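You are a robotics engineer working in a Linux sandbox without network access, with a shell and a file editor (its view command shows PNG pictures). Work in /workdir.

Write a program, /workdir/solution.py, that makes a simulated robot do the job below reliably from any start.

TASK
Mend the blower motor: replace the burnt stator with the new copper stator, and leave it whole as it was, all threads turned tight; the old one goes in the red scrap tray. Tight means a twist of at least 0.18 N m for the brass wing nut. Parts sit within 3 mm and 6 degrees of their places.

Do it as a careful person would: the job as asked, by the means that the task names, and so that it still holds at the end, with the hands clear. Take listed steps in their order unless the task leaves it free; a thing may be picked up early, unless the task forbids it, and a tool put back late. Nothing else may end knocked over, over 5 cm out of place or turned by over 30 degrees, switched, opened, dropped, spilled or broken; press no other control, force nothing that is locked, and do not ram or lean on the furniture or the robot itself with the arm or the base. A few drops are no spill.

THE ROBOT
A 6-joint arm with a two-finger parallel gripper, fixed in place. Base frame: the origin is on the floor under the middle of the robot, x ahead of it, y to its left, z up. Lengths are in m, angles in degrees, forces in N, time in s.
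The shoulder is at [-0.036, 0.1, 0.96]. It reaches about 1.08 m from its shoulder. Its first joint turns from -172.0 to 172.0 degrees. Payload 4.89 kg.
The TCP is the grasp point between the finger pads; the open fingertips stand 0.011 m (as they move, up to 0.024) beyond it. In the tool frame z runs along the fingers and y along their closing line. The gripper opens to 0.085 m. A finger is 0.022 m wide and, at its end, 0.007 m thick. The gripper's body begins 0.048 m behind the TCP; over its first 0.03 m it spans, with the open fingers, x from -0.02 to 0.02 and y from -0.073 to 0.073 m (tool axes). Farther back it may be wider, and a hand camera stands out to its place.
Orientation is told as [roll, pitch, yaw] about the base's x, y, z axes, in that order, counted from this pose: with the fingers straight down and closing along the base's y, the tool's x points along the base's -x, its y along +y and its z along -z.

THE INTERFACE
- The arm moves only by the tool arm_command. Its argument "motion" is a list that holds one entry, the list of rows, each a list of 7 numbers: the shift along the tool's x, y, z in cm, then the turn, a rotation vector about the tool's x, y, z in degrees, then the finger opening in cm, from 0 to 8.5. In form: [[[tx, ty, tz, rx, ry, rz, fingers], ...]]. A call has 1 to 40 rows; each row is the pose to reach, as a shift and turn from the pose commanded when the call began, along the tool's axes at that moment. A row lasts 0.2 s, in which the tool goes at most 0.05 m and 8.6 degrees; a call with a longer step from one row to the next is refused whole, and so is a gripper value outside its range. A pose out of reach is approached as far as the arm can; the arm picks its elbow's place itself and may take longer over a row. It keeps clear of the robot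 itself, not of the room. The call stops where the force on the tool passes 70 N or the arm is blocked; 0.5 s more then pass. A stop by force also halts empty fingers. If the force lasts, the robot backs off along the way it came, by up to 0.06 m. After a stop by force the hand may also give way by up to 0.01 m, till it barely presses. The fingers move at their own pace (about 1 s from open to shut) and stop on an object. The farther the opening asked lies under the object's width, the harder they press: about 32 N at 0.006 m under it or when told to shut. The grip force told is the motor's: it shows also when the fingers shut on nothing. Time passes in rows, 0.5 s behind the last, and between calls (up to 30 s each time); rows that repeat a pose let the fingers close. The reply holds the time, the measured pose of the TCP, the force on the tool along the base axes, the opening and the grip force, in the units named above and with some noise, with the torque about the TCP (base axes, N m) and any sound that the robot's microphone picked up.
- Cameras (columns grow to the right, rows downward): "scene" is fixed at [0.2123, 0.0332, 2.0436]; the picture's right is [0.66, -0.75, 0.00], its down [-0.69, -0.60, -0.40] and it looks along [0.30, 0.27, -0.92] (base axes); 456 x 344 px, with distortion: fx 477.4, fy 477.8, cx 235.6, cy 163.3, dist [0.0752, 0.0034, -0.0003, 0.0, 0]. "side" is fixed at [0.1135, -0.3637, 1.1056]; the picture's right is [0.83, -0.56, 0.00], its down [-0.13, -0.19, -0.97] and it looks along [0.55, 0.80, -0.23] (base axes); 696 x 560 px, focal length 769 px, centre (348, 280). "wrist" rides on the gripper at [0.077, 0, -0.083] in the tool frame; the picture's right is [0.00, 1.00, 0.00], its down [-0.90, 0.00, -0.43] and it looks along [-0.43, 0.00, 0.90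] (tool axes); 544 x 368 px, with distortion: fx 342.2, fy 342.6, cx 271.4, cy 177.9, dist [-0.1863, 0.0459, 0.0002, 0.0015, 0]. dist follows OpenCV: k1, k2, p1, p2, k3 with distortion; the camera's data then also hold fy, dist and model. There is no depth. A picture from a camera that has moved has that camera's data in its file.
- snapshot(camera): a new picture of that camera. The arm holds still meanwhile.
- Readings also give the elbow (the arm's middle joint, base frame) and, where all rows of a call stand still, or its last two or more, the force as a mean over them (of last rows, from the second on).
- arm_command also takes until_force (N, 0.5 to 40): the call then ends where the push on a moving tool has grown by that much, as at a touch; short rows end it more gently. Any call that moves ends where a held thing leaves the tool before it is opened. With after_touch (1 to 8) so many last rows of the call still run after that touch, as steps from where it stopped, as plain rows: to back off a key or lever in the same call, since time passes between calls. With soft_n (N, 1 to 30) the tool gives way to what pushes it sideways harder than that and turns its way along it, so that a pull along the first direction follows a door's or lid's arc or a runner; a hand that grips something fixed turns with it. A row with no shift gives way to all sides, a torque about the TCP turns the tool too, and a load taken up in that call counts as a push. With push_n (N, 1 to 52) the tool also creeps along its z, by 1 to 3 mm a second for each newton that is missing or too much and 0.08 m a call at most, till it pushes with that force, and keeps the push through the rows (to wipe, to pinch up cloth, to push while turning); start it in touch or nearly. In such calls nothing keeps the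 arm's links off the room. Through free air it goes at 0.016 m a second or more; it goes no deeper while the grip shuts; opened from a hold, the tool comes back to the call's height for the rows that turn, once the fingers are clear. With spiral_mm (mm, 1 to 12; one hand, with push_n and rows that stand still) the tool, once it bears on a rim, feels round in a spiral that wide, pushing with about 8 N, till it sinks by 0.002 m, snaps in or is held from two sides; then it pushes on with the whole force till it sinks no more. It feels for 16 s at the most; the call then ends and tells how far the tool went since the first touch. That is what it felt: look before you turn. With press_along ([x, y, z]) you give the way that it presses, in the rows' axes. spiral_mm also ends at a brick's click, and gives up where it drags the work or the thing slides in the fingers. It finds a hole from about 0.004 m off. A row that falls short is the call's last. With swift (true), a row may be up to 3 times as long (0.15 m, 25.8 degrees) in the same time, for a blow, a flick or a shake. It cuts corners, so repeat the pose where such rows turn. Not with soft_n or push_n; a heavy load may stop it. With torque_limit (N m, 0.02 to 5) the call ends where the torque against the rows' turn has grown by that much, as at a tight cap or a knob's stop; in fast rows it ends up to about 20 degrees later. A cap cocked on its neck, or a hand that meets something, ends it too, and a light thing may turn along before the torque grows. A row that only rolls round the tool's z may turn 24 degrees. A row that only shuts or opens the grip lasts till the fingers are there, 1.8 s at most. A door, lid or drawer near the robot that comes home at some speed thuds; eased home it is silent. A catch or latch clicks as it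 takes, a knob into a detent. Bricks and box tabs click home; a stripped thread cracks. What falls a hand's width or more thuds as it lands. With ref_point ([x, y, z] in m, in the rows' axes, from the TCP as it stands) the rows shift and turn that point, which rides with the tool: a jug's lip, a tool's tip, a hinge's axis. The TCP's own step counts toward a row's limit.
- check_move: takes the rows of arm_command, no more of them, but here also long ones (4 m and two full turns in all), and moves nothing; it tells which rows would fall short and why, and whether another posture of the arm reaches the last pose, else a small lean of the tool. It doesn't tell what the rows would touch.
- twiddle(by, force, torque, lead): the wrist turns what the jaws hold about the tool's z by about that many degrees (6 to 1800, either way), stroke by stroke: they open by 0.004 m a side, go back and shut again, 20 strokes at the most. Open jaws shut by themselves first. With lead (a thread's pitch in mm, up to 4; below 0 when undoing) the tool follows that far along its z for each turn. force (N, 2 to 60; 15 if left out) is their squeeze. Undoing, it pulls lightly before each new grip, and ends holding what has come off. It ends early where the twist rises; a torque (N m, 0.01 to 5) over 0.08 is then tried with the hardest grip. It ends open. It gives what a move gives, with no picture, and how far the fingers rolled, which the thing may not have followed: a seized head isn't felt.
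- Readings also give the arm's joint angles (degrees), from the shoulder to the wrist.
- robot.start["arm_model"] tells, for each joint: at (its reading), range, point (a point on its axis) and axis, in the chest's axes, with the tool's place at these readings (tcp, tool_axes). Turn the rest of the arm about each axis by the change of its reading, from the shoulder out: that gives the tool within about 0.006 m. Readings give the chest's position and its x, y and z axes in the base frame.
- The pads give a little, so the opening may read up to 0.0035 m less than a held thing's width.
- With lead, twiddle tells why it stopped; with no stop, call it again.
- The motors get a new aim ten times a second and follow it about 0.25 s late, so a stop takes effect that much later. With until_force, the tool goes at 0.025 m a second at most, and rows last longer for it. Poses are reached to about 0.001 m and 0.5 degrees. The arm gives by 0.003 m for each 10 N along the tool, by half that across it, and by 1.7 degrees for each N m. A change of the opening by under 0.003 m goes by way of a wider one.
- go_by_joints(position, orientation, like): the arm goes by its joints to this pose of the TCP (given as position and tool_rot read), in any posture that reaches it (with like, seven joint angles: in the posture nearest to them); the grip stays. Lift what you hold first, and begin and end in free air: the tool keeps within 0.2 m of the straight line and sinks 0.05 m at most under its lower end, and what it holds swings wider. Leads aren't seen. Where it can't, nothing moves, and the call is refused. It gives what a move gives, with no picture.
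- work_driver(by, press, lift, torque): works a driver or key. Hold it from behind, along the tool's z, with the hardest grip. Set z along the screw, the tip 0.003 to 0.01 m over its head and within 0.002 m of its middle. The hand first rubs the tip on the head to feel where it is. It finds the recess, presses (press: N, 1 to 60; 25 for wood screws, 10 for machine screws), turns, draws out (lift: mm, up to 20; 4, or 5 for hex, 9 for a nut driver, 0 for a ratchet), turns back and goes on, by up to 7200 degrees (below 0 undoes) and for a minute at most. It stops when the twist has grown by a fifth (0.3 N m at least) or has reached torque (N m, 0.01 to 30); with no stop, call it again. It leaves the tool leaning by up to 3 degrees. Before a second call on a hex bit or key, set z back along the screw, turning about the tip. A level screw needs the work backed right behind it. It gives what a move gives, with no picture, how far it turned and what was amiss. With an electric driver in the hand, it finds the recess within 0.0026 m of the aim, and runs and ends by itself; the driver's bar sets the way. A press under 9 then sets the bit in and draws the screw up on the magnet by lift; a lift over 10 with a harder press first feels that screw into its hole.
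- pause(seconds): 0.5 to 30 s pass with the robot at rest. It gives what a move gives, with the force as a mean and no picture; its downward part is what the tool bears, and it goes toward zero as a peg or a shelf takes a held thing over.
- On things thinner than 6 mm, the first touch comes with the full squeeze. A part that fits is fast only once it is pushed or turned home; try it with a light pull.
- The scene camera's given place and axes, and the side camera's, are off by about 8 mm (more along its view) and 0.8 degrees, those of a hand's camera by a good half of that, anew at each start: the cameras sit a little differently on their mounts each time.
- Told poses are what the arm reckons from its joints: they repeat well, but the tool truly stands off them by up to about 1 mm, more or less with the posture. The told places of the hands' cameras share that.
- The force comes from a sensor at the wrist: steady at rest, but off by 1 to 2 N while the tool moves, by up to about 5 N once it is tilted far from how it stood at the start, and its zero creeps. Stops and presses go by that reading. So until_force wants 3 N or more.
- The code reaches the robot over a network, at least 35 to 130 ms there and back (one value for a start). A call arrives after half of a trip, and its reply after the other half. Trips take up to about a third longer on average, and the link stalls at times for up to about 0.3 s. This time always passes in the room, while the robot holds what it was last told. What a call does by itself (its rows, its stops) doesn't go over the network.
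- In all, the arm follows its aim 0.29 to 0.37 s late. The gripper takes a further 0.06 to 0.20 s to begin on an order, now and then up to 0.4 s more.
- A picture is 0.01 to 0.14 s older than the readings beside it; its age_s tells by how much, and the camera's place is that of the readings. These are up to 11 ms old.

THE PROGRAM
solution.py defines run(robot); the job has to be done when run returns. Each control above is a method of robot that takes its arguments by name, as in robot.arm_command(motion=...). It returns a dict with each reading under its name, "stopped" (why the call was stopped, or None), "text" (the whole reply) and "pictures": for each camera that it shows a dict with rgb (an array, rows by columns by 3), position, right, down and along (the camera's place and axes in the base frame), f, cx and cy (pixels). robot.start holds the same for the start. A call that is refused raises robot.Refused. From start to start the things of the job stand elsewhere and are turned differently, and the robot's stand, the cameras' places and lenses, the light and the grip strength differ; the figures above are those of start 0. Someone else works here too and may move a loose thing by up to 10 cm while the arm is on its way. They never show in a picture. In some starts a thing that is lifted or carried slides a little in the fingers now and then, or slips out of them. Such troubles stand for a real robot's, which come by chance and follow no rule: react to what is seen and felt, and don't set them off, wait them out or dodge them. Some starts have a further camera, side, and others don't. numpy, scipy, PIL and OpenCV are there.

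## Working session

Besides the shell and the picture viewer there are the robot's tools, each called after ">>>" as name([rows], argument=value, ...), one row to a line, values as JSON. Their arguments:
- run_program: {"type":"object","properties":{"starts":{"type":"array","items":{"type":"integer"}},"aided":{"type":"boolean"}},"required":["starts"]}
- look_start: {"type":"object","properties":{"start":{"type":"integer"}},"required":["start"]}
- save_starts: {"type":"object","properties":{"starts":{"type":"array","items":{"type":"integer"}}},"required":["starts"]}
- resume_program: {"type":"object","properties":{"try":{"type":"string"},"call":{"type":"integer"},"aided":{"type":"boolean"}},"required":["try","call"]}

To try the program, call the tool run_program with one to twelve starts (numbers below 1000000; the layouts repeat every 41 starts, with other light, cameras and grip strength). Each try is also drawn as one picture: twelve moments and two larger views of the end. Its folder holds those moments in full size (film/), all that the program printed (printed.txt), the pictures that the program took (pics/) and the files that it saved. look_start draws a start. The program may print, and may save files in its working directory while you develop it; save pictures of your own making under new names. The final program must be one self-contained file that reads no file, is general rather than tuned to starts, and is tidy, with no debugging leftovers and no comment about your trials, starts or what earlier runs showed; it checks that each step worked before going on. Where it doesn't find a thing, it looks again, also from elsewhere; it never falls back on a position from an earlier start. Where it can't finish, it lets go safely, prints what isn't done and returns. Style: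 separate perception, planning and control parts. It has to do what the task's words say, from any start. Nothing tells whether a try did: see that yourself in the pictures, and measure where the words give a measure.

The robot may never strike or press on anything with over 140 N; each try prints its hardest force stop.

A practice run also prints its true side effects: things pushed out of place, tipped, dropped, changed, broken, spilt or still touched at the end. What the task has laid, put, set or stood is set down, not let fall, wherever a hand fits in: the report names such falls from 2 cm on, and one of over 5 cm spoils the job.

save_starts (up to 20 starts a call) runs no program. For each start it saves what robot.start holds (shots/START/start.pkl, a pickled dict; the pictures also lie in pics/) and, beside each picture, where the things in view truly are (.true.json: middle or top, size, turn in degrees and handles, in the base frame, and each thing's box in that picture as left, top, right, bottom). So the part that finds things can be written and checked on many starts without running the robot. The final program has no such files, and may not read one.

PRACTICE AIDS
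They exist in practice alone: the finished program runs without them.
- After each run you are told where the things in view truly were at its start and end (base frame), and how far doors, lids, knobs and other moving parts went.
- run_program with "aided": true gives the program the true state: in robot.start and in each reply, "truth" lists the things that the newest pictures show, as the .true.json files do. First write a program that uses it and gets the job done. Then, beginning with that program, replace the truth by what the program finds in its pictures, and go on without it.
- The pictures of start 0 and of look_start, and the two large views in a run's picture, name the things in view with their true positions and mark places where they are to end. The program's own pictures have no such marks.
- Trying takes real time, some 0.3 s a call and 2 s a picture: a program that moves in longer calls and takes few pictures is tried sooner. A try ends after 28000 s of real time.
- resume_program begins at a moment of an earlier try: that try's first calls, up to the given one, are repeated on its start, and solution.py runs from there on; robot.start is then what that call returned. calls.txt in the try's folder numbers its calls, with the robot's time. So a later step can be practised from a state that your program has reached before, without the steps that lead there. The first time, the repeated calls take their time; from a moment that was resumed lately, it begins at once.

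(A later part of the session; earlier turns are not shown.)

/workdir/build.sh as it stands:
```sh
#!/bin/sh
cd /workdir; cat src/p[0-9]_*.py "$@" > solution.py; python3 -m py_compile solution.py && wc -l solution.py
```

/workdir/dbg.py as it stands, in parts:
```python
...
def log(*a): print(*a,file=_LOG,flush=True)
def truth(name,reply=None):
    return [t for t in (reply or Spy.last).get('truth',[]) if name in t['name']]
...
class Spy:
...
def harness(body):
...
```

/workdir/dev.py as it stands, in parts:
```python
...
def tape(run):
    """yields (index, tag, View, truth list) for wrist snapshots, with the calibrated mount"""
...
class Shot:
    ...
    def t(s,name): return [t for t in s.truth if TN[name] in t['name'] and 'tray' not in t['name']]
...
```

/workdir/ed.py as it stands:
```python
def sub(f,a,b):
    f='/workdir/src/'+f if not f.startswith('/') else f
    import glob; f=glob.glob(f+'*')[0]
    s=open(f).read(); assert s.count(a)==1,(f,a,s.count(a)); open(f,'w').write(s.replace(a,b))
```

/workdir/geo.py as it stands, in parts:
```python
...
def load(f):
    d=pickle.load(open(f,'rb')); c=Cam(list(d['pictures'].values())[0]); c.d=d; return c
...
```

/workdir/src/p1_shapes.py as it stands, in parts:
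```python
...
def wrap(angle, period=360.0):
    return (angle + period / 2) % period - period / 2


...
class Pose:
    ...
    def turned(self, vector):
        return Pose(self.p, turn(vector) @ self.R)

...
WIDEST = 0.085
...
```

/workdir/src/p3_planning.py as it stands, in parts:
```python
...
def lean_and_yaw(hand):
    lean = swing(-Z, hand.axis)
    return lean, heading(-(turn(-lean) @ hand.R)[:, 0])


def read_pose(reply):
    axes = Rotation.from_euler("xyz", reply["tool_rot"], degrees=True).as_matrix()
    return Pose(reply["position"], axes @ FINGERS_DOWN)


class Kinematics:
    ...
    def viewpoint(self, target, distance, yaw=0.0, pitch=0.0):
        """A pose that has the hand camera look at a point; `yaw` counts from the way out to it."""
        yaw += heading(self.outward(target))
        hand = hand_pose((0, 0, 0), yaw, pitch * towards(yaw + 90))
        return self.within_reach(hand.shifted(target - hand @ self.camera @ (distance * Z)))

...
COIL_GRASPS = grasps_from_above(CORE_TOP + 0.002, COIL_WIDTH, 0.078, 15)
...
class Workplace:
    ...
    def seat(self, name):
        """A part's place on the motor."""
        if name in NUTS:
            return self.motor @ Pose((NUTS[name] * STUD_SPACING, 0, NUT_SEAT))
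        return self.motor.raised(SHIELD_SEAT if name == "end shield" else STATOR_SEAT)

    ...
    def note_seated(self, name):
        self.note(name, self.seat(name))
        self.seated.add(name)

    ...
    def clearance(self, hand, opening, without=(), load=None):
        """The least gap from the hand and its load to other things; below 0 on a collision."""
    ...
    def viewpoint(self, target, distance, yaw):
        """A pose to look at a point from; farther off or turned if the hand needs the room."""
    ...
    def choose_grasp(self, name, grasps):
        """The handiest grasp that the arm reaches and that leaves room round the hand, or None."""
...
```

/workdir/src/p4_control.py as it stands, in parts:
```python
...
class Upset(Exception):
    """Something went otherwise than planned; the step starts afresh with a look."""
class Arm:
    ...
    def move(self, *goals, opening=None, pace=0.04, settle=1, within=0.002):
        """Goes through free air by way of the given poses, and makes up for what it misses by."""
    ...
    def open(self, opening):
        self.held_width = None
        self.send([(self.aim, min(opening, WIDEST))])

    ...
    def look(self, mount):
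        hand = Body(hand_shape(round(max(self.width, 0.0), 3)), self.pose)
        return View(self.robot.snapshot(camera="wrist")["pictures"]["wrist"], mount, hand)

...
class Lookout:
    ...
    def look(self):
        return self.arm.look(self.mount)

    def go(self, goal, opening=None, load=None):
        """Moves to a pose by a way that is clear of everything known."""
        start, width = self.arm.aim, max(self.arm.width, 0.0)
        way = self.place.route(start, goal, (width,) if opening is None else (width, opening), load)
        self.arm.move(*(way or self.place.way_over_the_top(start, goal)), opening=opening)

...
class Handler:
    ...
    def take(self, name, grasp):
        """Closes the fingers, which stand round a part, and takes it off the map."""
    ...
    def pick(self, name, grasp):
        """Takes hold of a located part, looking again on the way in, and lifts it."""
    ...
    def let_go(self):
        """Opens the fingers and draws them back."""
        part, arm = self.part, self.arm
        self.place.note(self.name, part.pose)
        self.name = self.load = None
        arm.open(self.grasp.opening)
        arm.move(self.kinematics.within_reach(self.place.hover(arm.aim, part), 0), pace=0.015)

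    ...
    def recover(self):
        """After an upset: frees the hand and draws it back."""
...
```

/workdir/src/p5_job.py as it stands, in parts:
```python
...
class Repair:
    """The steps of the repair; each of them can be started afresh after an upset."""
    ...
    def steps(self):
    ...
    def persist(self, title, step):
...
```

```bash
cd /workdir; cat dbg.py; echo ------; cat dev.py; echo ------; cat t57.py; echo -----; cat t63.py; echo -----; cat t65.py; echo ----; cat t68.py
```

```text
# ---- development harness (never part of the final file)
import pickle as _pk, traceback as _tb, time as _time, sys as _sys
_LOG=open('log.txt','w'); _T0=_time.process_time()
np.set_printoptions(precision=4,suppress=True,linewidth=200)
def log(*a): print(*a,file=_LOG,flush=True)
def truth(name,reply=None):
    return [t for t in (reply or Spy.last).get('truth',[]) if name in t['name']]
_TN={'right nut':'nut','left nut':'nut','end shield':'shield','old stator':'burnt','new stator':'copper','tray':'scrap'}
def _where():
    f=_sys._getframe(2); names=[]
    while f:
        n=f.f_code.co_name
        if n not in ('send','f','w','persist','run','<module>','<lambda>','look') and f.f_code.co_filename==_where.__code__.co_filename: names.append(n)
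        f=f.f_back
    return '.'.join(names[::-1][-3:])
class Spy:
    last=None; n=0; tag=''; lookout=None; handler=None; seen=[]
    def __init__(s,r): s.r=r; s.start=r.start; s.Refused=r.Refused; s.tape=[('start',{},r.start)]; Spy.last=r.start; Spy.me=s
    def __getattr__(s,name):
        def f(**k):
            out=getattr(s.r,name)(**k); Spy.n+=1; w=_where(); L=Spy.lookout; H=Spy.handler; st=None
            if name=='snapshot':
                Spy.seen=out.get('truth',[])
                if L and L.place: st=dict(mount=L.mount,motor=(L.place.motor.p,L.place.motor.R),bodies={n:(b.pose.p,b.pose.R) for n,b in L.place.bodies.items()},seated=set(L.place.seated),held=H and H.name and (H.name,H.load.pose.p,H.load.pose.R))
                log(f'  {Spy.n} snap',k['camera'],w)
            elif name!='check_move':
                Spy.last=out
                log(f'  {Spy.n} t{out["time_s"]:.0f}',w,len(k['motion'][0]) if 'motion' in k else name,' '.join(f'{a[:5]}={b:.3g}' for a,b in k.items() if a!='motion' and np.isscalar(b)),*out['position'],'|',*out['tool_rot'],'F',*out.get('mean force',out['wrist_force']),'Tz',out['torque'][2],'w',out['width'],out['finger_force'],(out['stopped'] or '')[:90],out.get('sound','') or '')
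            s.tape.append((name,k,out,Spy.tag or w,st))
            return out
        return f
def _err(name,pose):
    ts=[t for t in Spy.seen if _TN[name] in t['name']]
    if not ts: return ''
    c=pose@KINDS[name].shape.middle; t=min(ts,key=lambda t:np.linalg.norm(c-t.get('centre',t.get('top'))))
    return 'err %s tilt %.0f/%s dyaw %.1f'%(((c-t.get('centre',t.get('top')))*1000).round(1),pose.tilt,t.get('tilt'),wrap(pose.yaw-t['yaw'],KINDS[name].period or 45))
def _trace(owner,name,after):
    old=owner[name] if isinstance(owner,dict) else getattr(owner,name)
    def w(*a,**k):
        r=old(*a,**k); after(r,*a,**k); return r
    owner.__setitem__(name,w) if isinstance(owner,dict) else setattr(owner,name,w)
_KN={WING_NUT:'left nut',END_SHIELD:'end shield',OLD_STATOR:'old stator',NEW_STATOR:'new stator',SCRAP_TRAY:'tray'}
def _s(kind,s): return 'ov %.2f ed %.2f %s'%(s.overlap,s.edges,_err(_KN[kind],s.pose))
_trace(Lookout,'__init__',lambda r,s,*a: setattr(Spy,'lookout',s))
_trace(Handler,'__init__',lambda r,s,*a: setattr(Spy,'handler',s))
def _cal(r,s,*a):
    t=truth('shield',s.arm.robot.start); M=s.place.motor
    log('CAL',len(s.sightings),(M.p-[*t[0]['centre'][:2],0.735])*1000 if t else M.p,wrap(M.yaw-t[0]['yaw']) if t else M.yaw,0,s.mount)
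_trace(Lookout,'calibrate',_cal)
_depth=[0]; _find=find; _identify=identify
def find(view,kind,*a,**k):
    _depth[0]+=1; r=_find(view,kind,*a,**k); _depth[0]-=1
    log('FIND',_KN[kind],*[_s(kind,s)+';' for s in r[:2]]); return r
def identify(views,kind,*a,**k):
    _depth[0]+=1; r=_identify(views,kind,*a,**k); _depth[0]-=1
    if not _depth[0]: log('IDENT',Spy.n,_KN[kind],_s(kind,r))
    return r
_trace(globals(),'judge',lambda r,view,kind,*a,**k: _depth[0] or log('JUDGE',Spy.n,_KN[kind],_s(kind,r)))
_trace(globals(),'squared_to_coils',lambda r,views,pose: log('PHASE',len(views),_err('new stator',r)))
_trace(Handler,'look_at_load',lambda r,s,*a: log('LOAD',s.name,((s.load.pose.p-s.grasp.hand.inverse.p)*1000).round(2),turn_vector(s.load.pose.R@s.grasp.hand.R).round(1)))
_trace(Handler,'press_home',lambda r,s,n,*a: log('PRESS',n,'%.2f'%(r*1000)))
_trace(Handler,'take',lambda r,s,n,g: log('TOOK',n,'lean %.0f in part %.0f w %.4f/%.4f'%(180-s.arm.aim.tilt,180-g.hand.tilt,s.arm.width,g.width)))
_trace(NutTurner,'find_hub',lambda r,s,*a: log('HUB %.2f'%(s.rise*1000)))
_TQ=[]
_trace(NutTurner,'nudge',lambda r,s,*a: _TQ.append('%.0f:%.2f'%(-s.rise/THREAD_PITCH*360,r)))
def _tight(r,s,*a): log('TIGHT',r,'yaw %.0f'%wrap(s.yaw-Spy.lookout.place.motor.yaw,180),*(_TQ if max(float(x.split(':')[1]) for x in _TQ)>0.13 else [_TQ[0],_TQ[-1]])); _TQ.clear()
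_trace(NutTurner,'tighten',_tight)
_trace(Arm,'feel_round',lambda r,s,*a: log('SPIRAL %.1f'%(r*1000),s.reply['text'].split('first touch')[-1][:32],(s.reply['stopped'] or '')[17:60]))
_trace(Upset,'__init__',lambda r,s,*a: log('UPSET',Spy.n,*a))
_trace(Stuck,'__init__',lambda r,s,*a: log('STUCK',Spy.n,*a))
_persist=Repair.persist
def _p(s,title,step):
    log('STEP',title,'call',Spy.n,'t',Spy.last['time_s'])
    try: return _persist(s,title,step)
    except Stuck: raise
    except Exception: log('CRASH',_tb.format_exc()); raise
Repair.persist=_p
def harness(body):
    def run(robot):
        spy=Spy(robot)
        if 'wrist' not in spy.start.get('pictures',{}): spy.start=dict(spy.start,pictures=robot.snapshot(camera='wrist')['pictures'])
        try: body(spy)
        except Exception: log(_tb.format_exc()); print(_tb.format_exc()[-500:])
        finally:
            _pk.dump(spy.tape,open('tape.pkl','wb')); print('calls',Spy.n,'t',Spy.last.get('time_s'),'cpu %.0f'%(_time.process_time()-_T0))
    return run
_run0=run; run=harness(run)
------
import sys,pickle,glob,time
sys.path.insert(0,'/workdir')
exec(''.join(open(f).read() for f in sorted(glob.glob('/workdir/src/p[0-9]_*.py'))))
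np.set_printoptions(precision=4,suppress=True,linewidth=170)
def draw(view,bodies,scale=3,crop=None,blockers=(),col=(0,255,0),plain=False):
    pts=[]
    for b in bodies:
        P,_=visible_outline(view,b,blockers); pts.append(view.project(b.pose@P))
    pts=np.vstack(pts) if pts else np.zeros((0,2))
    if crop is None: crop=(0,0,view.rgb.shape[1],view.rgb.shape[0])
    elif np.isscalar(crop):
        c=np.clip(view.project(bodies[0].middle),crop,np.array(view.rgb.shape[1::-1])-crop).astype(int); crop=(c[0]-crop,c[1]-crop,c[0]+crop,c[1]+crop)
    im=cv2.resize(view.rgb[crop[1]:crop[3],crop[0]:crop[2]],None,fx=scale,fy=scale,interpolation=cv2.INTER_CUBIC)
    if not plain:
      for p in pts: cv2.circle(im,tuple(np.round(((p-crop[:2]+0.5)*scale-0.5)*16).astype(int)),12 if scale>2 else 6,col,-1,cv2.LINE_AA,4)
    return im
def label(im,t): cv2.putText(im,t,(3,13),0,0.45,(255,255,0),1); return im
def save(name,ims,cols):
    H=max(i.shape[0] for i in ims); W=max(i.shape[1] for i in ims); cols=min(cols,len(ims))
    S=np.zeros((H*((len(ims)+cols-1)//cols),W*cols,3),np.uint8)
    for k,i in enumerate(ims): S[k//cols*H:k//cols*H+i.shape[0],k%cols*W:k%cols*W+i.shape[1]]=i if i.ndim==3 else i[...,None]
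    cv2.imwrite(name,S[:,:,::-1])
def oldview(f,mount=np.zeros(6)):
    d=pickle.load(open(f,'rb')); a=d['arm']
    hand=Body(hand_shape(round(a['width'],3)),Pose(a['position'],Rotation.from_euler('xyz',a['tool_rot'],degrees=True).as_matrix()@np.diag([-1,1,-1.])))
    name,pic=list(d['pictures'].items())[0]
    v=View(pic,mount,hand if name=='wrist' else None); v.d=d; v.T={t['name']:t for t in d.get('truth',[])}; return v
def tape(run):
    """yields (index, tag, View, truth list) for wrist snapshots, with the calibrated mount"""
    import re
    T=pickle.load(open(run+'/tape.pkl','rb')); L=open(run+'/log.txt').read()
    m=re.search(r'^CAL \d+ \[(.*?)\] (\S+) (\S+) \[(.*?)\]',L,re.M)
    off=np.array(m[1].split(),float)/1000; mount=np.array(m[4].split(),float)
    t=[t for t in T[0][2]['truth'] if 'shield' in t['name']][0]; M=Pose.standing(np.array([*t['centre'][:2],0.735])+off,t['yaw']+float(m[2]))
    last=T[0][2]; out=[]
    for i,e in enumerate(T[1:],1):
        if e[0]=='snapshot':
            if e[1]['camera']=='wrist': out.append((i,e[3],(lambda e=e,last=last: View(e[2]['pictures']['wrist'],mount,Body(hand_shape(round(max(0,last['width']),3)),read_pose(last)))),e[2].get('truth',[])))
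        elif e[0]!='check_move': last=e[2]
    return M,off,out
TN={'right nut':'nut','left nut':'nut','end shield':'shield','old stator':'burnt','new stator':'copper','tray':'scrap'}
class Shot:
    def __init__(s,run,i,e,last,K,T0):
        s.run,s.i,s.e,s.last,s.K,s.tag,s.st=run,i,e,last,K,e[3],e[4]; s.truth=e[2].get('truth',[])
        t=[t for t in T0.get('truth',[]) if 'shield' in t['name']]
        s.off=s.st['motor'][0]-[*t[0]['centre'][:2],0.735] if t else np.zeros(3)
        s.id=run.split('/')[-1].replace('_start','s')+':%d'%i
    def view(s): return View(s.e[2]['pictures']['wrist'],s.st['mount'],Body(hand_shape(round(max(0,s.last['width']),3)),read_pose(s.last)))
    def place(s):
        W=Workplace(s.K,Pose(*s.st['motor']))
        for n in list(W.bodies):
            if n in KINDS: W.forget(n)
        for n,p in s.st['bodies'].items():
            if n in KINDS: W.note(n,Pose(*p))
        W.seated=set(s.st['seated']); return W
    def held(s):
        h=s.st['held']; return h and (h[0],read_pose(s.last)@Pose(*h[1:]))
    def t(s,name): return [t for t in s.truth if TN[name] in t['name'] and 'tray' not in t['name']]
    def true_pose(s,name,k=0):
        t=s.t(name)[k]; P=Pose.standing((0,0,0),t['yaw']); return P.shifted(np.array(t['centre'])+s.off-P@KINDS[name].shape.middle)
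def shots(run):
    T=pickle.load(open(run+'/tape.pkl','rb')); last=T[0][2]; K=Kinematics(last); out=[]
    for i,e in enumerate(T[1:],1):
        if e[0]=='snapshot':
            if e[1]['camera']=='wrist' and e[4]: out.append(Shot(run,i,e,last,K,T[0][2]))
        elif e[0]!='check_move': last=e[2]
    return out
------
exec(open('dev.py').read())
for run in sys.argv[1:]:
    T=pickle.load(open('runs/'+run+'/tape.pkl','rb')); prev=None; last=T[0][2]
    my=[t for t in last['truth'] if 'shield' in t['name']][0]['yaw']
    print('==',run)
    for i,e in enumerate(T[1:],1):
        if e[0]=='arm_command': last=e[2]
        ts=[t for t in e[2].get('truth',[]) if 'copper' in t['name']]
        if ts:
            t=ts[0]; key=(t['yaw'],tuple(t['centre']))
            if key!=prev: print(i,e[0],e[3],t['centre'],t['yaw'],t.get('tilt'),'err %.1f'%wrap(t['yaw']-my,45),'hand yaw %.1f'%lean_and_yaw(read_pose(last))[1])
            prev=key
-----
exec(open('dev.py').read())
D=pickle.load(open('v/held.pkl','rb')); H=[]
for d in D:
    hand=read_pose(d['last']); v=View(d['pic'],d['mount'],Body(hand_shape(round(d['last']['width'],3)),hand))
    P=judge([v],NEW_STATOR,Pose(*d['held']),[Body(BASE,Pose(*d['motor']))],np.array([0.001,0.0002,0.0012,0,1.5,0]),axes=hand.R).pose
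    H.append((d['id'],[v],P,wrap(d['truth']['yaw']-P.yaw,45)))
B=[(b['id'],[View(*x) for x in b['views']],Pose(*b['P']),b['true']) for b in pickle.load(open('v/bench.pkl','rb'))]
t=np.array([b[3] for b in B]); print('bench now',t.mean(),t.std(),abs(t).max())
N=144; ang=np.arange(N)*2*np.pi/N; way=np.c_[np.cos(ang),np.sin(ang),0*ang]
def measures(v):
    if not hasattr(v,'M'):
        s=v.smooth; lg=np.log(s+6); red=lg[...,0]-lg[...,1]
        v.M={'copper':v.tones.copper,'red':np.float32(ramp(red,0.2,0.8)),'red2':np.float32(ramp(red,0.15,0.55))}
    return v.M
def waves(C,m,r0,r1,z,side,pw):
    out=[]
    pts=way[None]*np.arange(r0,r1,0.00025)[:,None,None]+z*Z
    for id,vs,P,true in C:
        w=0
        for v in vs:
            c=sample(measures(v)[m],v.project(P@pts)).mean(0); rip=c-uniform_filter1d(c,N//8,mode='wrap')
            f=way[:,:2]@unit(P.local(v.pose.p)[:2])
            wt={'near':np.maximum(0,f)**pw,'far':np.maximum(0,-f)**pw,'all':1}[side]
            w+=np.sum(wt*rip*np.exp(8j*(ang-np.radians(true))))
        out.append(w)
    return np.array(out)
if __name__=='__main__':
  res=[]
  for m in ('copper','red','red2'):
    for r0,r1,z,side in [(0.027,0.033,0.0355,'far'),(0.028,0.034,0.0345,'far'),(0.026,0.032,0.037,'far'),(0.020,0.027,0.037,'near'),(0.019,0.026,0.036,'near'),(0.027,0.033,0.0355,'all'),(0.028,0.034,0.031,'near'),(0.019,0.026,0.031,'far'),(0.017,0.025,0.003,'far')]:
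      for pw in (0.5,1,2):
        row=[]
        for C in (H,B):
            w=waves(C,m,r0,r1,z,side,pw); sgn=np.sign(w.real.mean()); e=np.degrees(np.angle(w*sgn))/8
            row+=[e.std(),e.mean(),abs(e).max(),w.real.mean()]
        res.append((*row,m,r0,r1,z,side,pw))
  f='held sd %.2f mean %.2f max %.1f amp %.2f | bench sd %.2f mean %.2f max %.1f amp %.2f %s %.3f %.3f z %.4f %s %.1f'
  for x in sorted(res)[:12]: print(f%x)
  print()
  for x in sorted(res,key=lambda x:x[4])[:8]: print(f%x)
-----
src=open('t63.py').read().split("N=144")[0]; exec(src)
for C in (H,B):
    e=np.array([wrap(squared_to_coils(vs,P).yaw-P.yaw-true,45) for id,vs,P,true in C]); print(e.mean().round(2),e.std().round(2),np.sort(abs(e))[-5:].round(1))
----
exec(open('dev.py').read())
import collections
R=[]
for run in sorted(glob.glob('runs/04[01]_start*')):
    T=pickle.load(open(run+'/tape.pkl','rb'))
    cu=lambda r:[t for t in r.get('truth',[]) if 'copper' in t['name']]
    for i,e in enumerate(T[:-8]):
        if e[0]=='arm_command' and e[3].endswith('grip.open') and cu(T[i-1][2]) and cu(T[i+1][2]) and T[i+1][2]['width']>0.07:
            hy=lean_and_yaw(read_pose(e[2]))[1]
            R.append((hy-cu(T[i-1][2])[0]['yaw'],hy-cu(T[i+1][2])[0]['yaw'],T[i+1][2]['width']))
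R=np.array(R); print(len(R)); d=wrap(R[:,1]-R[:,0])
print('turn at grip',np.percentile(abs(d),[50,90,99,100]).round(1))
for n in (8,12,16,18,20,24,32,36): print(n,abs(np.exp(1j*n*np.radians(R[:,0])).mean()).round(2),abs(np.exp(1j*n*np.radians(R[:,1])).mean()).round(2),np.round(np.mean(d*np.sin(n*np.radians(R[:,0]))),2),np.round(np.mean((R[:,2]-R[:,2].mean())*1000*np.cos(n*np.radians(R[:,1]))),3))
for run in sorted(glob.glob('runs/042_start*')):
    T=pickle.load(open(run+'/tape.pkl','rb')); my=[t for t in T[0][2]['truth'] if 'shield' in t['name']][0]['yaw']
    i=[i for i,e in enumerate(T) if i and e[3].endswith('fit_new_stator.lower_over_shaft.feel')][-1]
    print(run[5:],[(cu(T[k][2])[0]['centre'][2],round(wrap(cu(T[k][2])[0]['yaw']-my,45))) for k in (i-1,i,i+1,i+5)],'w',T[i-1][2]['width'],T[i][2]['width'],'F',T[i-1][2]['finger_force'],T[i][2]['finger_force'],'tilt',round(180-read_pose(T[i][2]).tilt,1))
```

```bash
cd /workdir; ls runs | tail -30; ls runs/042_start106; cat runs/042_start106/log.txt | cut -c1-200 | head -120
```

```text
039_start96
039_start97
039_start98
039_start99
040_start104
040_start41
040_start68
040_start82
040_start93
040_start94
040_start95
040_start99
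041_start104
041_start41
041_start68
041_start93
041_start94
041_start99
042_start105
042_start106
042_start107
042_start108
042_start109
042_start110
042_start111
042_start68
042_start70
042_start94
042_start95
042_start99
calls.txt
film
film.png
log.txt
pics
printed.txt
solution.py
tape.pkl
STEP find the motor, the tray and the new stator call 0 t 0.0
  1 snap scene survey.places_to_search.look_from_above
  2 t4 _p.survey.move 14  0.6545 0.469 1.0925 | 0.1 0.2 38.2 F -0.5 0.1 0.1 Tz -0.01 w 0.0853 0.1  
  3 snap wrist _p.survey
  4 t6 _p.survey.move 8  0.6763 0.5657 0.9156 | 0.1 0.0 42.7 F -0.8 0.6 -0.1 Tz 0.01 w 0.0853 0.0  
  5 snap wrist _p.survey
  6 t10 _p.survey.move 14  0.732 0.5174 0.9158 | 0.0 -0.2 128.4 F -0.8 1.1 -0.4 Tz -0.01 w 0.0853 0.0  
  7 snap wrist _p.survey
  8 t12 _p.survey.move 6  0.7028 0.5533 0.9429 | -0.2 24.8 128.3 F -0.1 0.2 -0.8 Tz -0.03 w 0.0853 0.0  
  9 snap wrist _p.survey
  10 t17 _p.survey.move 18  0.7492 0.4731 0.9156 | -0.2 -0.1 34.5 F -0.5 0.7 -0.7 Tz 0.0 w 0.0853 0.1  
  11 snap wrist _p.survey
  12 t21 _p.survey.move 17  0.7431 0.5026 0.9427 | -0.3 24.9 -51.5 F -0.2 0.7 0.2 Tz 0.04 w 0.0853 0.0  
  13 snap wrist _p.survey
  14 t23 _p.survey.move 6  0.7153 0.5387 0.9158 | 0.0 0.0 -51.4 F -1.0 0.3 0.0 Tz 0.01 w 0.0853 0.1  
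  15 snap wrist _p.survey
CAL 7 [0.2439 0.345  0.2307] 0.1263877380630447 0 [-0.0033 -0.0008  0.0032 -0.8923  0.0848 -0.0118]
  16 t27 look_at.go.move 14  0.5474 0.3678 1.031 | 0.0 -0.1 36.9 F -0.5 0.5 0.2 Tz -0.01 w 0.0853 0.1  
  17 snap wrist _p.survey.look_at
FIND tray ov 0.94 ed 0.47 err [0.4 1.  0.2] tilt 0/0 dyaw 0.6;
FIND new stator ov 0.55 ed 0.67 err [-0.2 -0.1  0.2] tilt 0/0 dyaw 4.0;
STEP take the right nut off call 17 t 27.3
  18 t30 examine.go.move 9  0.7298 0.4837 0.9161 | 0.1 0.0 -9.4 F -0.7 0.3 0.1 Tz 0.0 w 0.0853 0.2  
  19 snap wrist take_nut_off.locate.examine
  20 t34 examine.go.move 14  0.7308 0.4819 0.9168 | 0.2 -0.1 80.9 F -0.3 0.9 0.3 Tz 0.0 w 0.0853 0.1  
  21 snap wrist take_nut_off.locate.examine
IDENT 21 left nut ov 0.56 ed 0.68 err [0.4 0.2 0.9] tilt 0/0 dyaw -0.2
  22 t37 reach_nut.go.move 4  0.7302 0.4828 0.9053 | 0.3 -0.1 89.7 F -0.1 0.6 0.6 Tz 0.01 w 0.0092 0.0  
  23 t39 reach_nut.find_hub.move 8  0.7302 0.483 0.8833 | 0.3 -0.1 89.7 F -0.46 0.64 0.02 Tz 0.01 w 0.0092 0.0  
  24 t44 reach_nut.find_hub.feel 33 until=3 0.7303 0.4829 0.8619 | 0.3 -0.1 89.7 F 0.7 0.5 1.1 Tz 0.0 w 0.0092 0.1 stopped in row 22: the force on the tool changed by as much as was asked; the command
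  25 t45 reach_nut.find_hub.move 2  0.7304 0.4826 0.865 | 0.3 -0.1 89.7 F -0.3 1.2 0.4 Tz 0.0 w 0.0092 0.0  
HUB -0.70
CAL 7 [ 0.2653  0.374  -0.4672] 0.1211238285382592 0 [-0.0033 -0.0011  0.0038 -0.9202  0.0873 -0.0133]
  26 t50 undo.grip.stroke 12  0.7302 0.4826 0.8645 | -0.2 0.1 -90.2 F -0.84 0.5 -0.33 Tz 0.05 w 0.0032 25.8  
  27 t53 take_nut_off.undo.stroke 9  0.7302 0.483 0.8648 | 0.2 0.0 89.9 F -1.3 1.2 -0.1 Tz -0.03 w 0.0032 25.4  
  28 t58 undo.grip.stroke 12  0.7301 0.4831 0.8645 | -0.1 0.0 -90.0 F -1.82 0.25 0.06 Tz 0.0 w 0.0032 25.2  
  29 t60 take_nut_off.undo.stroke 9  0.7302 0.4825 0.8649 | 0.2 0.1 89.9 F -3.9 -0.6 -0.4 Tz -0.03 w 0.0032 25.2  
  30 t65 undo.grip.stroke 12  0.7302 0.4828 0.8647 | -0.2 0.1 -90.3 F -1.66 0.47 0.18 Tz 0.0 w 0.0032 25.7  
  31 t67 take_nut_off.undo.stroke 9  0.7301 0.4828 0.8651 | 0.1 0.1 89.8 F -1.0 0.3 2.9 Tz -0.01 w 0.0032 25.8  
  32 t72 undo.grip.stroke 12  0.7302 0.483 0.8647 | -0.2 0.0 -90.4 F -1.8 0.15 -0.11 Tz 0.0 w 0.0032 25.5  
  33 t74 take_nut_off.undo.stroke 9  0.7302 0.4827 0.8651 | 0.1 0.1 90.1 F -4.3 -1.5 2.3 Tz -0.03 w 0.0032 25.3  
  34 t80 undo.grip.stroke 12  0.7302 0.4829 0.8646 | -0.2 0.0 -90.4 F -1.69 0.03 0.04 Tz 0.0 w 0.0032 25.2  
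  35 t82 take_nut_off.undo.stroke 9  0.7302 0.4828 0.865 | 0.2 0.0 90.1 F -3.7 -0.8 0.2 Tz -0.02 w 0.0032 26.0  
  36 t87 undo.grip.stroke 12  0.7301 0.4827 0.8647 | 0.0 0.1 -90.3 F -0.63 0.37 0.17 Tz 0.0 w 0.0032 25.3  
  37 t89 take_nut_off.undo.stroke 9  0.7301 0.4829 0.8651 | 0.1 0.0 89.8 F -3.6 -0.3 -0.2 Tz -0.04 w 0.0032 25.7  
  38 t94 undo.grip.stroke 12  0.7302 0.4835 0.8651 | -0.2 -0.1 -90.3 F -1.54 -0.16 -0.12 Tz 0.0 w 0.0032 25.7  
  39 t96 take_nut_off.undo.stroke 9  0.7301 0.4827 0.8654 | 0.1 0.1 90.0 F -3.7 -0.6 0.2 Tz -0.03 w 0.0032 25.4  
  40 t101 undo.grip.stroke 12  0.7301 0.4828 0.8656 | -0.2 0.0 -90.2 F -1.54 0.23 0.37 Tz 0.0 w 0.0032 25.2  
  41 t104 take_nut_off.undo.stroke 9  0.7299 0.4832 0.8661 | 0.1 0.0 89.7 F -0.3 0.1 -0.6 Tz -0.02 w 0.0032 25.3  
  42 t109 undo.grip.stroke 12  0.73 0.4834 0.8661 | -0.1 -0.1 -90.0 F -1.67 0.19 -0.2 Tz -0.01 w 0.0032 25.8  
  43 t111 take_nut_off.undo.stroke 9  0.7299 0.4829 0.8665 | 0.1 0.0 90.0 F -3.2 -0.9 0.2 Tz -0.03 w 0.0032 25.4  
  44 t116 undo.grip.stroke 12  0.73 0.4833 0.8666 | -0.2 -0.1 -90.3 F -1.78 0.33 0.27 Tz -0.02 w 0.0032 25.3  
  45 t118 take_nut_off.undo.stroke 9  0.73 0.4829 0.8671 | 0.2 0.1 89.9 F -3.3 -1.5 0.4 Tz -0.04 w 0.0032 25.2  
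  46 t123 undo.grip.stroke 12  0.73 0.4832 0.8669 | -0.1 0.0 -90.2 F -0.93 0.03 0.2 Tz 0.0 w 0.0032 25.0  
  47 t126 take_nut_off.undo.stroke 9  0.73 0.4828 0.8673 | 0.1 0.2 90.1 F -3.5 -0.8 0.1 Tz -0.03 w 0.0032 25.3  
  48 t131 undo.grip.stroke 12  0.73 0.483 0.8673 | -0.2 0.1 -90.1 F -1.12 0.8 -0.42 Tz -0.01 w 0.0032 25.9  
  49 t132 undo.is_held_down.feel 5 until=8 0.7299 0.483 0.8673 | -0.2 0.1 -90.1 F 0.0 0.8 -0.8 Tz -0.01 w 0.0032 25.6 stopped in row 5: the force on the tool changed by as much as was asked; the comma
  50 t134 undo.is_held_down.move 2  0.7299 0.483 0.8673 | -0.1 0.1 -90.1 F 0.0 0.8 -0.78 Tz 0.0 w 0.0032 25.1  
  51 t136 take_nut_off.undo.stroke 9  0.7299 0.4831 0.8676 | 0.0 0.2 90.0 F -3.5 -0.6 0.7 Tz -0.03 w 0.0032 25.6  
  52 t141 undo.grip.stroke 12  0.7307 0.4832 0.8681 | -0.3 0.0 -90.2 F -1.0 0.15 -0.13 Tz 0.0 w 0.0032 25.6  
  53 t143 undo.is_held_down.feel 5 until=8 0.7305 0.4832 0.8733 | -0.2 0.1 -90.2 F -0.5 0.3 -0.3 Tz -0.02 w 0.0032 25.7  
  54 t144 take.grip.open 1  0.7305 0.4832 0.8732 | -0.2 0.1 -90.2 F -0.3 0.15 -0.52 Tz -0.02 w 0.0032 25.5  
TOOK right nut lean 0 in part 0 w 0.0032/0.0032
  55 t145 take_nut_off.lift.feel 4 until=20 0.7305 0.4832 0.885 | -0.2 0.1 -90.2 F 0.0 0.6 -0.6 Tz -0.01 w 0.0032 26.0  
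  56 t148 carry.go.move 9  0.6131 0.5377 0.8157 | 0.3 -0.1 -60.1 F 0.2 -0.1 -0.3 Tz 0.0 w 0.0032 25.7  
  57 t150 park.set_down.feel 10 until=3 0.6131 0.538 0.7748 | 0.3 -0.1 -60.1 F -0.1 0.0 -0.1 Tz 0.0 w 0.0032 25.4  
  58 t153 park.set_down.feel 10 until=3 0.6134 0.5378 0.7694 | 0.2 -0.1 -60.1 F 0.0 0.6 0.1 Tz 0.01 w 0.0032 25.4 stopped in row 9: the force on the tool changed by as much as was asked; the commanded
  59 t154 set_down.let_go.open 1  0.6134 0.5379 0.7694 | 0.3 -0.1 -60.1 F -0.36 0.25 0.04 Tz 0.01 w 0.02 0.1  
  60 t156 set_down.let_go.move 5  0.6131 0.538 0.8003 | -0.1 -0.1 -60.1 F -0.4 0.8 -0.2 Tz -0.01 w 0.02 0.1  
STEP take the left nut off call 60 t 156.1
  61 t159 examine.go.move 10  0.7297 0.5773 0.9157 | -0.1 -0.2 -4.4 F -0.6 0.5 0.2 Tz -0.02 w 0.0848 0.1  
  62 snap wrist take_nut_off.locate.examine
  63 t163 examine.go.move 14  0.7306 0.5767 0.916 | 0.1 0.0 85.9 F -0.7 1.1 0.3 Tz -0.01 w 0.0848 0.0  
  64 snap wrist take_nut_off.locate.examine
IDENT 64 left nut ov 0.59 ed 0.68 err [0.2 0.4 0.3] tilt 0/0 dyaw -0.2
  65 t165 reach_nut.go.move 3  0.7301 0.5774 0.9044 | 0.1 0.1 89.8 F -0.4 0.4 0.4 Tz 0.01 w 0.0097 0.1  
  66 t168 reach_nut.find_hub.move 10  0.7304 0.5771 0.8703 | 0.2 0.1 89.8 F -0.56 0.08 0.44 Tz 0.01 w 0.0097 0.1  
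  67 t171 reach_nut.find_hub.feel 13 until=3 0.7305 0.5772 0.8619 | 0.2 0.1 89.8 F -0.2 0.1 0.8 Tz 0.01 w 0.0097 0.1 stopped in row 11: the force on the tool changed by as much as was asked; the comma
  68 t172 reach_nut.find_hub.move 2  0.7305 0.5772 0.8644 | 0.2 0.1 89.8 F 0.4 0.0 0.1 Tz -0.02 w 0.0097 0.0  
HUB -0.00
  69 t176 undo.grip.stroke 12  0.73 0.5771 0.8642 | -0.1 0.1 -90.2 F -0.71 0.14 -0.12 Tz 0.03 w 0.0032 25.8  
  70 t179 take_nut_off.undo.stroke 9  0.73 0.577 0.8646 | 0.1 0.1 89.7 F -0.3 0.5 -0.2 Tz -0.02 w 0.0032 25.4  
  71 t184 undo.grip.stroke 12  0.73 0.5769 0.8645 | -0.1 0.1 -90.2 F -0.28 0.51 0.18 Tz 0.0 w 0.0032 26.1  
  72 t186 take_nut_off.undo.stroke 9  0.73 0.5771 0.8649 | 0.0 0.1 89.7 F -0.2 1.1 3.1 Tz -0.03 w 0.0032 25.6  
  73 t191 undo.grip.stroke 12  0.73 0.5771 0.8643 | -0.2 0.0 -90.0 F 0.24 0.22 0.02 Tz 0.01 w 0.0032 25.1  
  74 t193 take_nut_off.undo.stroke 9  0.73 0.5769 0.8647 | 0.0 0.0 89.6 F 0.0 0.1 -0.4 Tz -0.02 w 0.0032 25.5  
  75 t198 undo.grip.stroke 12  0.7299 0.5769 0.8644 | 0.2 0.1 -90.2 F -0.08 0.46 0.44 Tz 0.02 w 0.0032 25.7  
  76 t201 take_nut_off.undo.stroke 9  0.73 0.5771 0.8647 | 0.1 0.1 89.8 F 0.3 0.3 0.0 Tz -0.02 w 0.0032 25.4  
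  77 t205 undo.grip.stroke 12  0.73 0.5771 0.8647 | -0.1 0.1 -90.3 F 0.22 0.52 0.05 Tz -0.02 w 0.0032 25.1  
  78 t208 take_nut_off.undo.stroke 9  0.73 0.577 0.8652 | 0.1 0.0 89.9 F -0.6 1.1 0.3 Tz -0.03 w 0.0032 26.0  
  79 t213 undo.grip.stroke 12  0.73 0.5769 0.8647 | -0.1 -0.1 -90.0 F -0.1 0.22 0.17 Tz -0.01 w 0.0032 25.4  
  80 t215 take_nut_off.undo.stroke 9  0.73 0.5771 0.8651 | 0.1 -0.1 89.9 F 0.0 0.7 0.4 Tz -0.01 w 0.0032 26.4  
  81 t220 undo.grip.stroke 12  0.73 0.577 0.8649 | -0.1 -0.2 -90.3 F -0.09 0.72 -0.23 Tz -0.01 w 0.0032 25.4  
  82 t222 take_nut_off.undo.stroke 9  0.73 0.5771 0.8653 | -0.1 -0.1 89.8 F -0.3 0.0 0.6 Tz -0.01 w 0.0032 25.2  
  83 t227 undo.grip.stroke 12  0.7301 0.5771 0.8655 | -0.2 0.0 -90.1 F -0.44 0.46 -0.31 Tz 0.01 w 0.0032 25.3  
  84 t230 take_nut_off.undo.stroke 9  0.7299 0.577 0.8657 | -0.1 0.0 89.8 F 0.0 -0.7 0.6 Tz -0.02 w 0.0032 24.9  
  85 t234 undo.grip.stroke 12  0.7299 0.577 0.866 | -0.2 -0.1 -90.2 F 0.19 0.36 0.23 Tz 0.02 w 0.0032 24.9  
  86 t237 take_nut_off.undo.stroke 9  0.7297 0.5769 0.8665 | 0.0 -0.2 89.9 F 0.0 0.6 0.4 Tz -0.02 w 0.0032 25.4  
  87 t242 undo.grip.stroke 12  0.7297 0.5767 0.8667 | 0.0 -0.1 -90.4 F -0.12 0.38 0.31 Tz 0.01 w 0.0032 25.6  
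  88 t244 take_nut_off.undo.stroke 9  0.73 0.5772 0.867 | 0.2 -0.1 89.9 F -0.3 0.4 0.2 Tz -0.03 w 0.0032 25.4  
  89 t249 undo.grip.stroke 12  0.73 0.5771 0.8663 | 0.0 -0.1 -90.2 F -0.38 -0.01 0.38 Tz 0.0 w 0.0032 24.7  
  90 t252 take_nut_off.undo.stroke 9  0.73 0.5769 0.8667 | 0.2 -0.2 89.7 F 0.1 0.8 0.3 Tz -0.02 w 0.0032 25.7  
  91 t256 undo.grip.stroke 12  0.7301 0.577 0.8668 | -0.3 0.0 -90.2 F -0.46 -0.06 0.03 Tz -0.03 w 0.0032 25.7  
  92 t258 undo.is_held_down.feel 5 until=8 0.7301 0.577 0.8668 | -0.2 0.0 -90.2 F -1.2 -1.2 0.3 Tz -0.04 w 0.0032 26.1 stopped in row 5: the force on the tool changed by as much as was asked; the comm
  93 t260 undo.is_held_down.move 2  0.7301 0.577 0.8668 | -0.3 0.0 -90.2 F -0.3 -0.7 -2.2 Tz -0.04 w 0.0032 25.8  
  94 t263 take_nut_off.undo.stroke 9  0.7301 0.5772 0.8675 | 0.2 0.0 89.8 F -0.7 -0.4 -2.5 Tz -0.01 w 0.0032 25.4  
  95 t268 undo.grip.stroke 12  0.7301 0.5771 0.8689 | 0.0 0.0 -90.2 F -0.29 0.19 0.76 Tz -0.04 w 0.0032 26.0  
  96 t270 undo.is_held_down.feel 5 until=8 0.7301 0.5771 0.8689 | 0.0 -0.1 -90.2 F -1.0 -0.5 0.2 Tz -0.03 w 0.0032 25.9 stopped in row 5: the force on the tool changed by as much as was asked; the com
  97 t271 undo.is_held_down.move 2  0.7301 0.5771 0.8689 | 0.0 0.0 -90.2 F -0.1 -0.2 2.4 Tz -0.04 w 0.0032 25.8  
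  98 t274 take_nut_off.undo.stroke 9  0.7301 0.5769 0.8689 | 0.1 -0.1 90.1 F -0.7 0.4 3.5 Tz -0.01 w 0.0032 25.9  
  99 t279 undo.grip.stroke 12  0.7303 0.577 0.8676 | -0.1 -0.2 -90.2 F 0.02 -0.17 0.34 Tz 0.0 w 0.0032 25.7  
  100 t280 undo.is_held_down.feel 5 until=8 0.7306 0.5769 0.8736 | -0.1 -0.1 -90.2 F -0.1 0.8 -0.1 Tz -0.01 w 0.0032 25.3  
  101 t281 take.grip.open 1  0.7306 0.5769 0.8734 | -0.1 -0.1 -90.2 F -0.03 0.64 -0.14 Tz 0.0 w 0.0032 25.7  
TOOK left nut lean 0 in part 0 w 0.0032/0.0032
  102 t283 take_nut_off.lift.feel 4 until=20 0.7308 0.577 0.8849 | -0.1 -0.2 -90.2 F 0.2 0.5 -0.5 Tz -0.02 w 0.0032 25.4  
  103 t285 carry.go.move 8  0.6635 0.668 0.8151 | -0.1 -0.1 -90.2 F -0.1 0.0 0.4 Tz 0.01 w 0.0032 25.4  
  104 t288 park.set_down.feel 10 until=3 0.6633 0.6677 0.7752 | -0.1 -0.2 -90.2 F 0.0 0.6 0.8 Tz 0.01 w 0.0032 25.1  
  105 t291 park.set_down.feel 10 until=3 0.6633 0.6678 0.7687 | -0.1 -0.2 -90.2 F 0.1 0.7 -0.2 Tz 0.02 w 0.0032 25.4 stopped in row 10: the force on the tool changed by as much as was asked; the comma
  106 t292 set_down.let_go.open 1  0.6633 0.6678 0.7687 | -0.1 -0.1 -90.2 F -0.25 0.47 -0.15 Tz 0.02 w 0.02 0.0  
  107 t294 set_down.let_go.move 5  0.6634 0.6678 0.8007 | -0.1 -0.1 -90.2 F 0.1 -0.3 -0.2 Tz 0.0 w 0.02 0.0  
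```

```bash
cd /workdir; cat exU.py; cat > t69.py <<'EOF'
exec(open('dev.py').read())
# how much does the coil grip turn the old stator?
R=[]
for run in sorted(glob.glob('runs/03[89]_start*')+glob.glob('runs/042_start*')):
    T=pickle.load(open(run+'/tape.pkl','rb'))
    cu=lambda r:[t for t in r.get('truth',[]) if 'burnt' in t['name']]
    for i,e in enumerate(T[:-8]):
        if i and e[0]=='arm_command' and e[3].endswith('grip.open') and cu(T[i-1][2]) and cu(T[i+1][2]) and 0.055<T[i][2]['width']<0.068:
            hy=lean_and_yaw(read_pose(e[2]))[1]
            print(run[5:],'%.1f'%wrap(hy-cu(T[i-1][2])[0]['yaw'],45),[round(wrap(cu(T[k][2])[0]['yaw']-cu(T[i-1][2])[0]['yaw']),1) for k in (i,i+1)],T[i][2]['width'],T[i][2]['finger_force'])
EOF
python3 t69.py
```

```text
def body(robot):
    rep=Repair(robot); rep.lookout.survey(); arm=rep.arm; place=rep.place; name='new stator'
    rep.lookout.locate(name)
    off=place.bodies[name].middle-truth('copper',dict(truth=Spy.seen))[0]['centre']
    rng=np.random.default_rng(int(abs(place.motor.p[0]*1e6))); tally={}
    grasp=place.fitting_grasp(name); yaw=lean_and_yaw(place.bodies[name].pose@grasp.hand)[1]
    rep.lookout.go(place.hover(place.bodies[name].pose@grasp.hand,place.bodies[name]),WIDEST)
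    home=place.bodies[name].middle
    for k in range(110):
        depth,sq=((0.0065,0.018),(0.0085,0.006),(0.0105,0.006),(0.013,0.006),(0.018,0.006))[rng.integers(5)]; Arm.SQUEEZE=sq
        t=truth('copper')[0]
        if 3<t['tilt']<177: break
        p=np.array(t['centre'])+off
        if apart(p,home)>0.003:
            place.note(name,Pose(p-0.019*Z)); grasp=place.fitting_grasp(name)
            if grasp is None: break
            yaw=lean_and_yaw(place.bodies[name].pose@grasp.hand)[1]; home=p
        hand=tips_at(p+(CORE_TOP-0.019-depth)*Z,yaw,CORE_WIDTH)
        try:
            arm.move(hand.raised(0.035),opening=WIDEST,settle=0)
            if arm.feel(hand,pace=0.005) or not arm.grip(CORE_WIDTH,0.003):
                arm.open(WIDEST); arm.move(hand.raised(0.04)); continue
        except Upset: continue
        res='ok'; ff=0
        try:
            arm.feel(hand.raised(0.046),force=20,pace=0.005)
            ff=arm.reply['finger_force']; arm.move(hand.raised(0.05).spun(15)); arm.move(hand.raised(0.012))
            z=truth('copper')[0]['centre'][2]+off[2]-p[2]-(arm.pose.p[2]-hand.p[2])
            if z<-0.0015: res='slide'
            arm.feel(hand.raised(-0.001),force=3,pace=0.003)
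        except Upset: res='slip'
        log('CYCLE',k,depth,sq,res,ff)
        arm.open(WIDEST); arm.move(hand.raised(0.04),settle=0)
run=harness(body)
038_start82 0.2 [0.0, 0.0] 0.062 26.5
038_start82 17.9 [0.0, 0.0] 0.0617 31.8
038_start83 14.9 [0.0, 0.0] 0.0612 32.5
038_start84 0.2 [0.0, 0.0] 0.062 27.1
038_start85 -0.2 [0.0, 0.0] 0.0621 27.8
038_start86 -0.1 [0.0, 0.0] 0.0619 33.5
038_start87 -15.0 [0.0, 0.0] 0.0616 33.2
038_start88 0.2 [0.0, 0.0] 0.0619 24.6
038_start89 15.0 [0.0, 0.0] 0.0612 32.0
038_start90 0.1 [0.0, 0.0] 0.0619 34.9
038_start91 -0.0 [0.0, 0.0] 0.0621 22.8
038_start92 0.0 [0.0, 0.0] 0.062 26.6
038_start93 -0.2 [0.0, 0.0] 0.062 35.7
039_start100 -0.2 [0.0, 0.0] 0.062 28.5
039_start101 0.2 [0.0, 0.0] 0.0621 34.6
039_start102 0.2 [0.0, 0.0] 0.0619 34.0
039_start103 -0.1 [0.0, 0.0] 0.0619 25.6
039_start104 -0.2 [0.0, 0.0] 0.0619 24.4
039_start93 -0.0 [0.0, 0.0] 0.062 35.0
039_start94 0.1 [0.0, 0.0] 0.062 22.9
039_start95 -14.7 [0.0, 0.0] 0.0611 35.7
039_start96 -0.2 [0.0, 0.0] 0.062 35.1
039_start96 15.1 [0.0, 0.0] 0.0616 35.1
039_start97 -14.6 [0.0, 0.0] 0.0612 34.4
039_start98 -14.9 [0.0, 0.0] 0.0612 21.9
039_start99 0.2 [0.0, 0.0] 0.0621 27.8
042_start105 -0.4 [0.0, 0.0] 0.062 29.3
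042_start106 -0.0 [0.0, 0.0] 0.062 24.5
042_start107 0.1 [0.0, 0.0] 0.062 24.9
042_start108 -0.2 [0.0, 0.0] 0.0619 26.3
042_start108 -3.4 [0.0, 0.0] 0.0619 25.7
042_start109 0.1 [0.0, 0.0] 0.0621 23.3
042_start110 0.0 [0.0, 0.0] 0.0621 28.4
042_start111 0.1 [0.0, 0.0] 0.0619 33.9
042_start68 0.3 [0.0, 0.0] 0.0622 22.5
042_start68 1.0 [0.0, 0.0] 0.0622 22.9
042_start70 0.2 [0.0, 0.0] 0.062 27.8
042_start94 0.1 [0.0, 0.0] 0.062 22.9
042_start95 -14.8 [0.0, 0.0] 0.0611 35.9
042_start99 0.0 [0.0, 0.0] 0.0621 27.4
```

```bash
cd /workdir; cp -r src src_bak10; cat ed.py; python3 - <<'EOF'
from ed import sub
sub('p4','''    def pick(self, name, grasp):
        """Takes hold of a located part, looking again on the way in, and lifts it."""
''','''    def take_hold(self, name, grasp):
        """Takes hold of a located part, looking again on the way in."""
''')
sub('p4','''        self.take(name, grasp)
        self.lift()

    def lift(self):''','''        self.take(name, grasp)

    def lift(self):''')
sub('p4','''        self.pick(name, grasp)
        return grasp is fitting
''','''        self.take_hold(name, grasp)
        self.lift()
        return grasp is fitting
''')
sub('p4','''    def press_home(self, name, top, opening):''','''    def turn_by_coils(self, name, angle):
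        """Turns a stator where it sits."""
        grasp = self.place.choose_grasp(name, COIL_GRASPS)
        if grasp is None:
            raise Upset(f"there is no way to grasp the {name}")
        self.take_hold(name, grasp)
        self.arm.move(self.arm.aim.turned(angle * Z), settle=2)
        self.let_go()

    def press_home(self, name, top, opening):''')
EOF
grep -n "\.pick(" src/* ex*.py | head
cat > exV.py <<'EOF'
def body(robot):
    rep=Repair(robot); arm=rep.arm; name='new stator'
    for title,step in rep.steps()[:6]: rep.persist(title,step)
    place=rep.place; rng=np.random.default_rng(int(abs(place.motor.p[0]*1e6)))
    my=truth('shield',robot.start)[0]['yaw']
    for k in range(4):
        target=place.seat(name)@(0.035*Z)
        for yaw,pitch,d in ((0,0,0.17),(90,0,0.17),(90,25,0.2),(-90,25,0.2),(-90,0,0.17)):
            Spy.tag='V %d %d'%(yaw,pitch)
            hand=arm.kinematics.viewpoint(target,d,yaw,pitch)
            while place.clearance(hand,WIDEST)<0.012:
                d+=0.01; hand=arm.kinematics.viewpoint(target,d,yaw,pitch)
            rep.lookout.go(hand,WIDEST); rep.lookout.look()
        Spy.tag=''
        before=truth('copper',dict(truth=Spy.seen))[0]; a=rng.uniform(-12,12)
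        if k==3: break
        try:
            rep.handler.turn_by_coils(name,a); place.note_seated(name)
        except Upset:
            rep.handler.recover(); place.note_seated(name)
        after=truth('copper')[0]
        log('TURN want %.1f got %.1f'%(a,wrap(after['yaw']-before['yaw'])),before['centre'],after['centre'],after['tilt'])
run=harness(body)
EOF
./build.sh dbg.py exV.py
```

```text
def sub(f,a,b):
    f='/workdir/src/'+f if not f.startswith('/') else f
    import glob; f=glob.glob(f+'*')[0]
    s=open(f).read(); assert s.count(a)==1,(f,a,s.count(a)); open(f,'w').write(s.replace(a,b))
2268 solution.py
```

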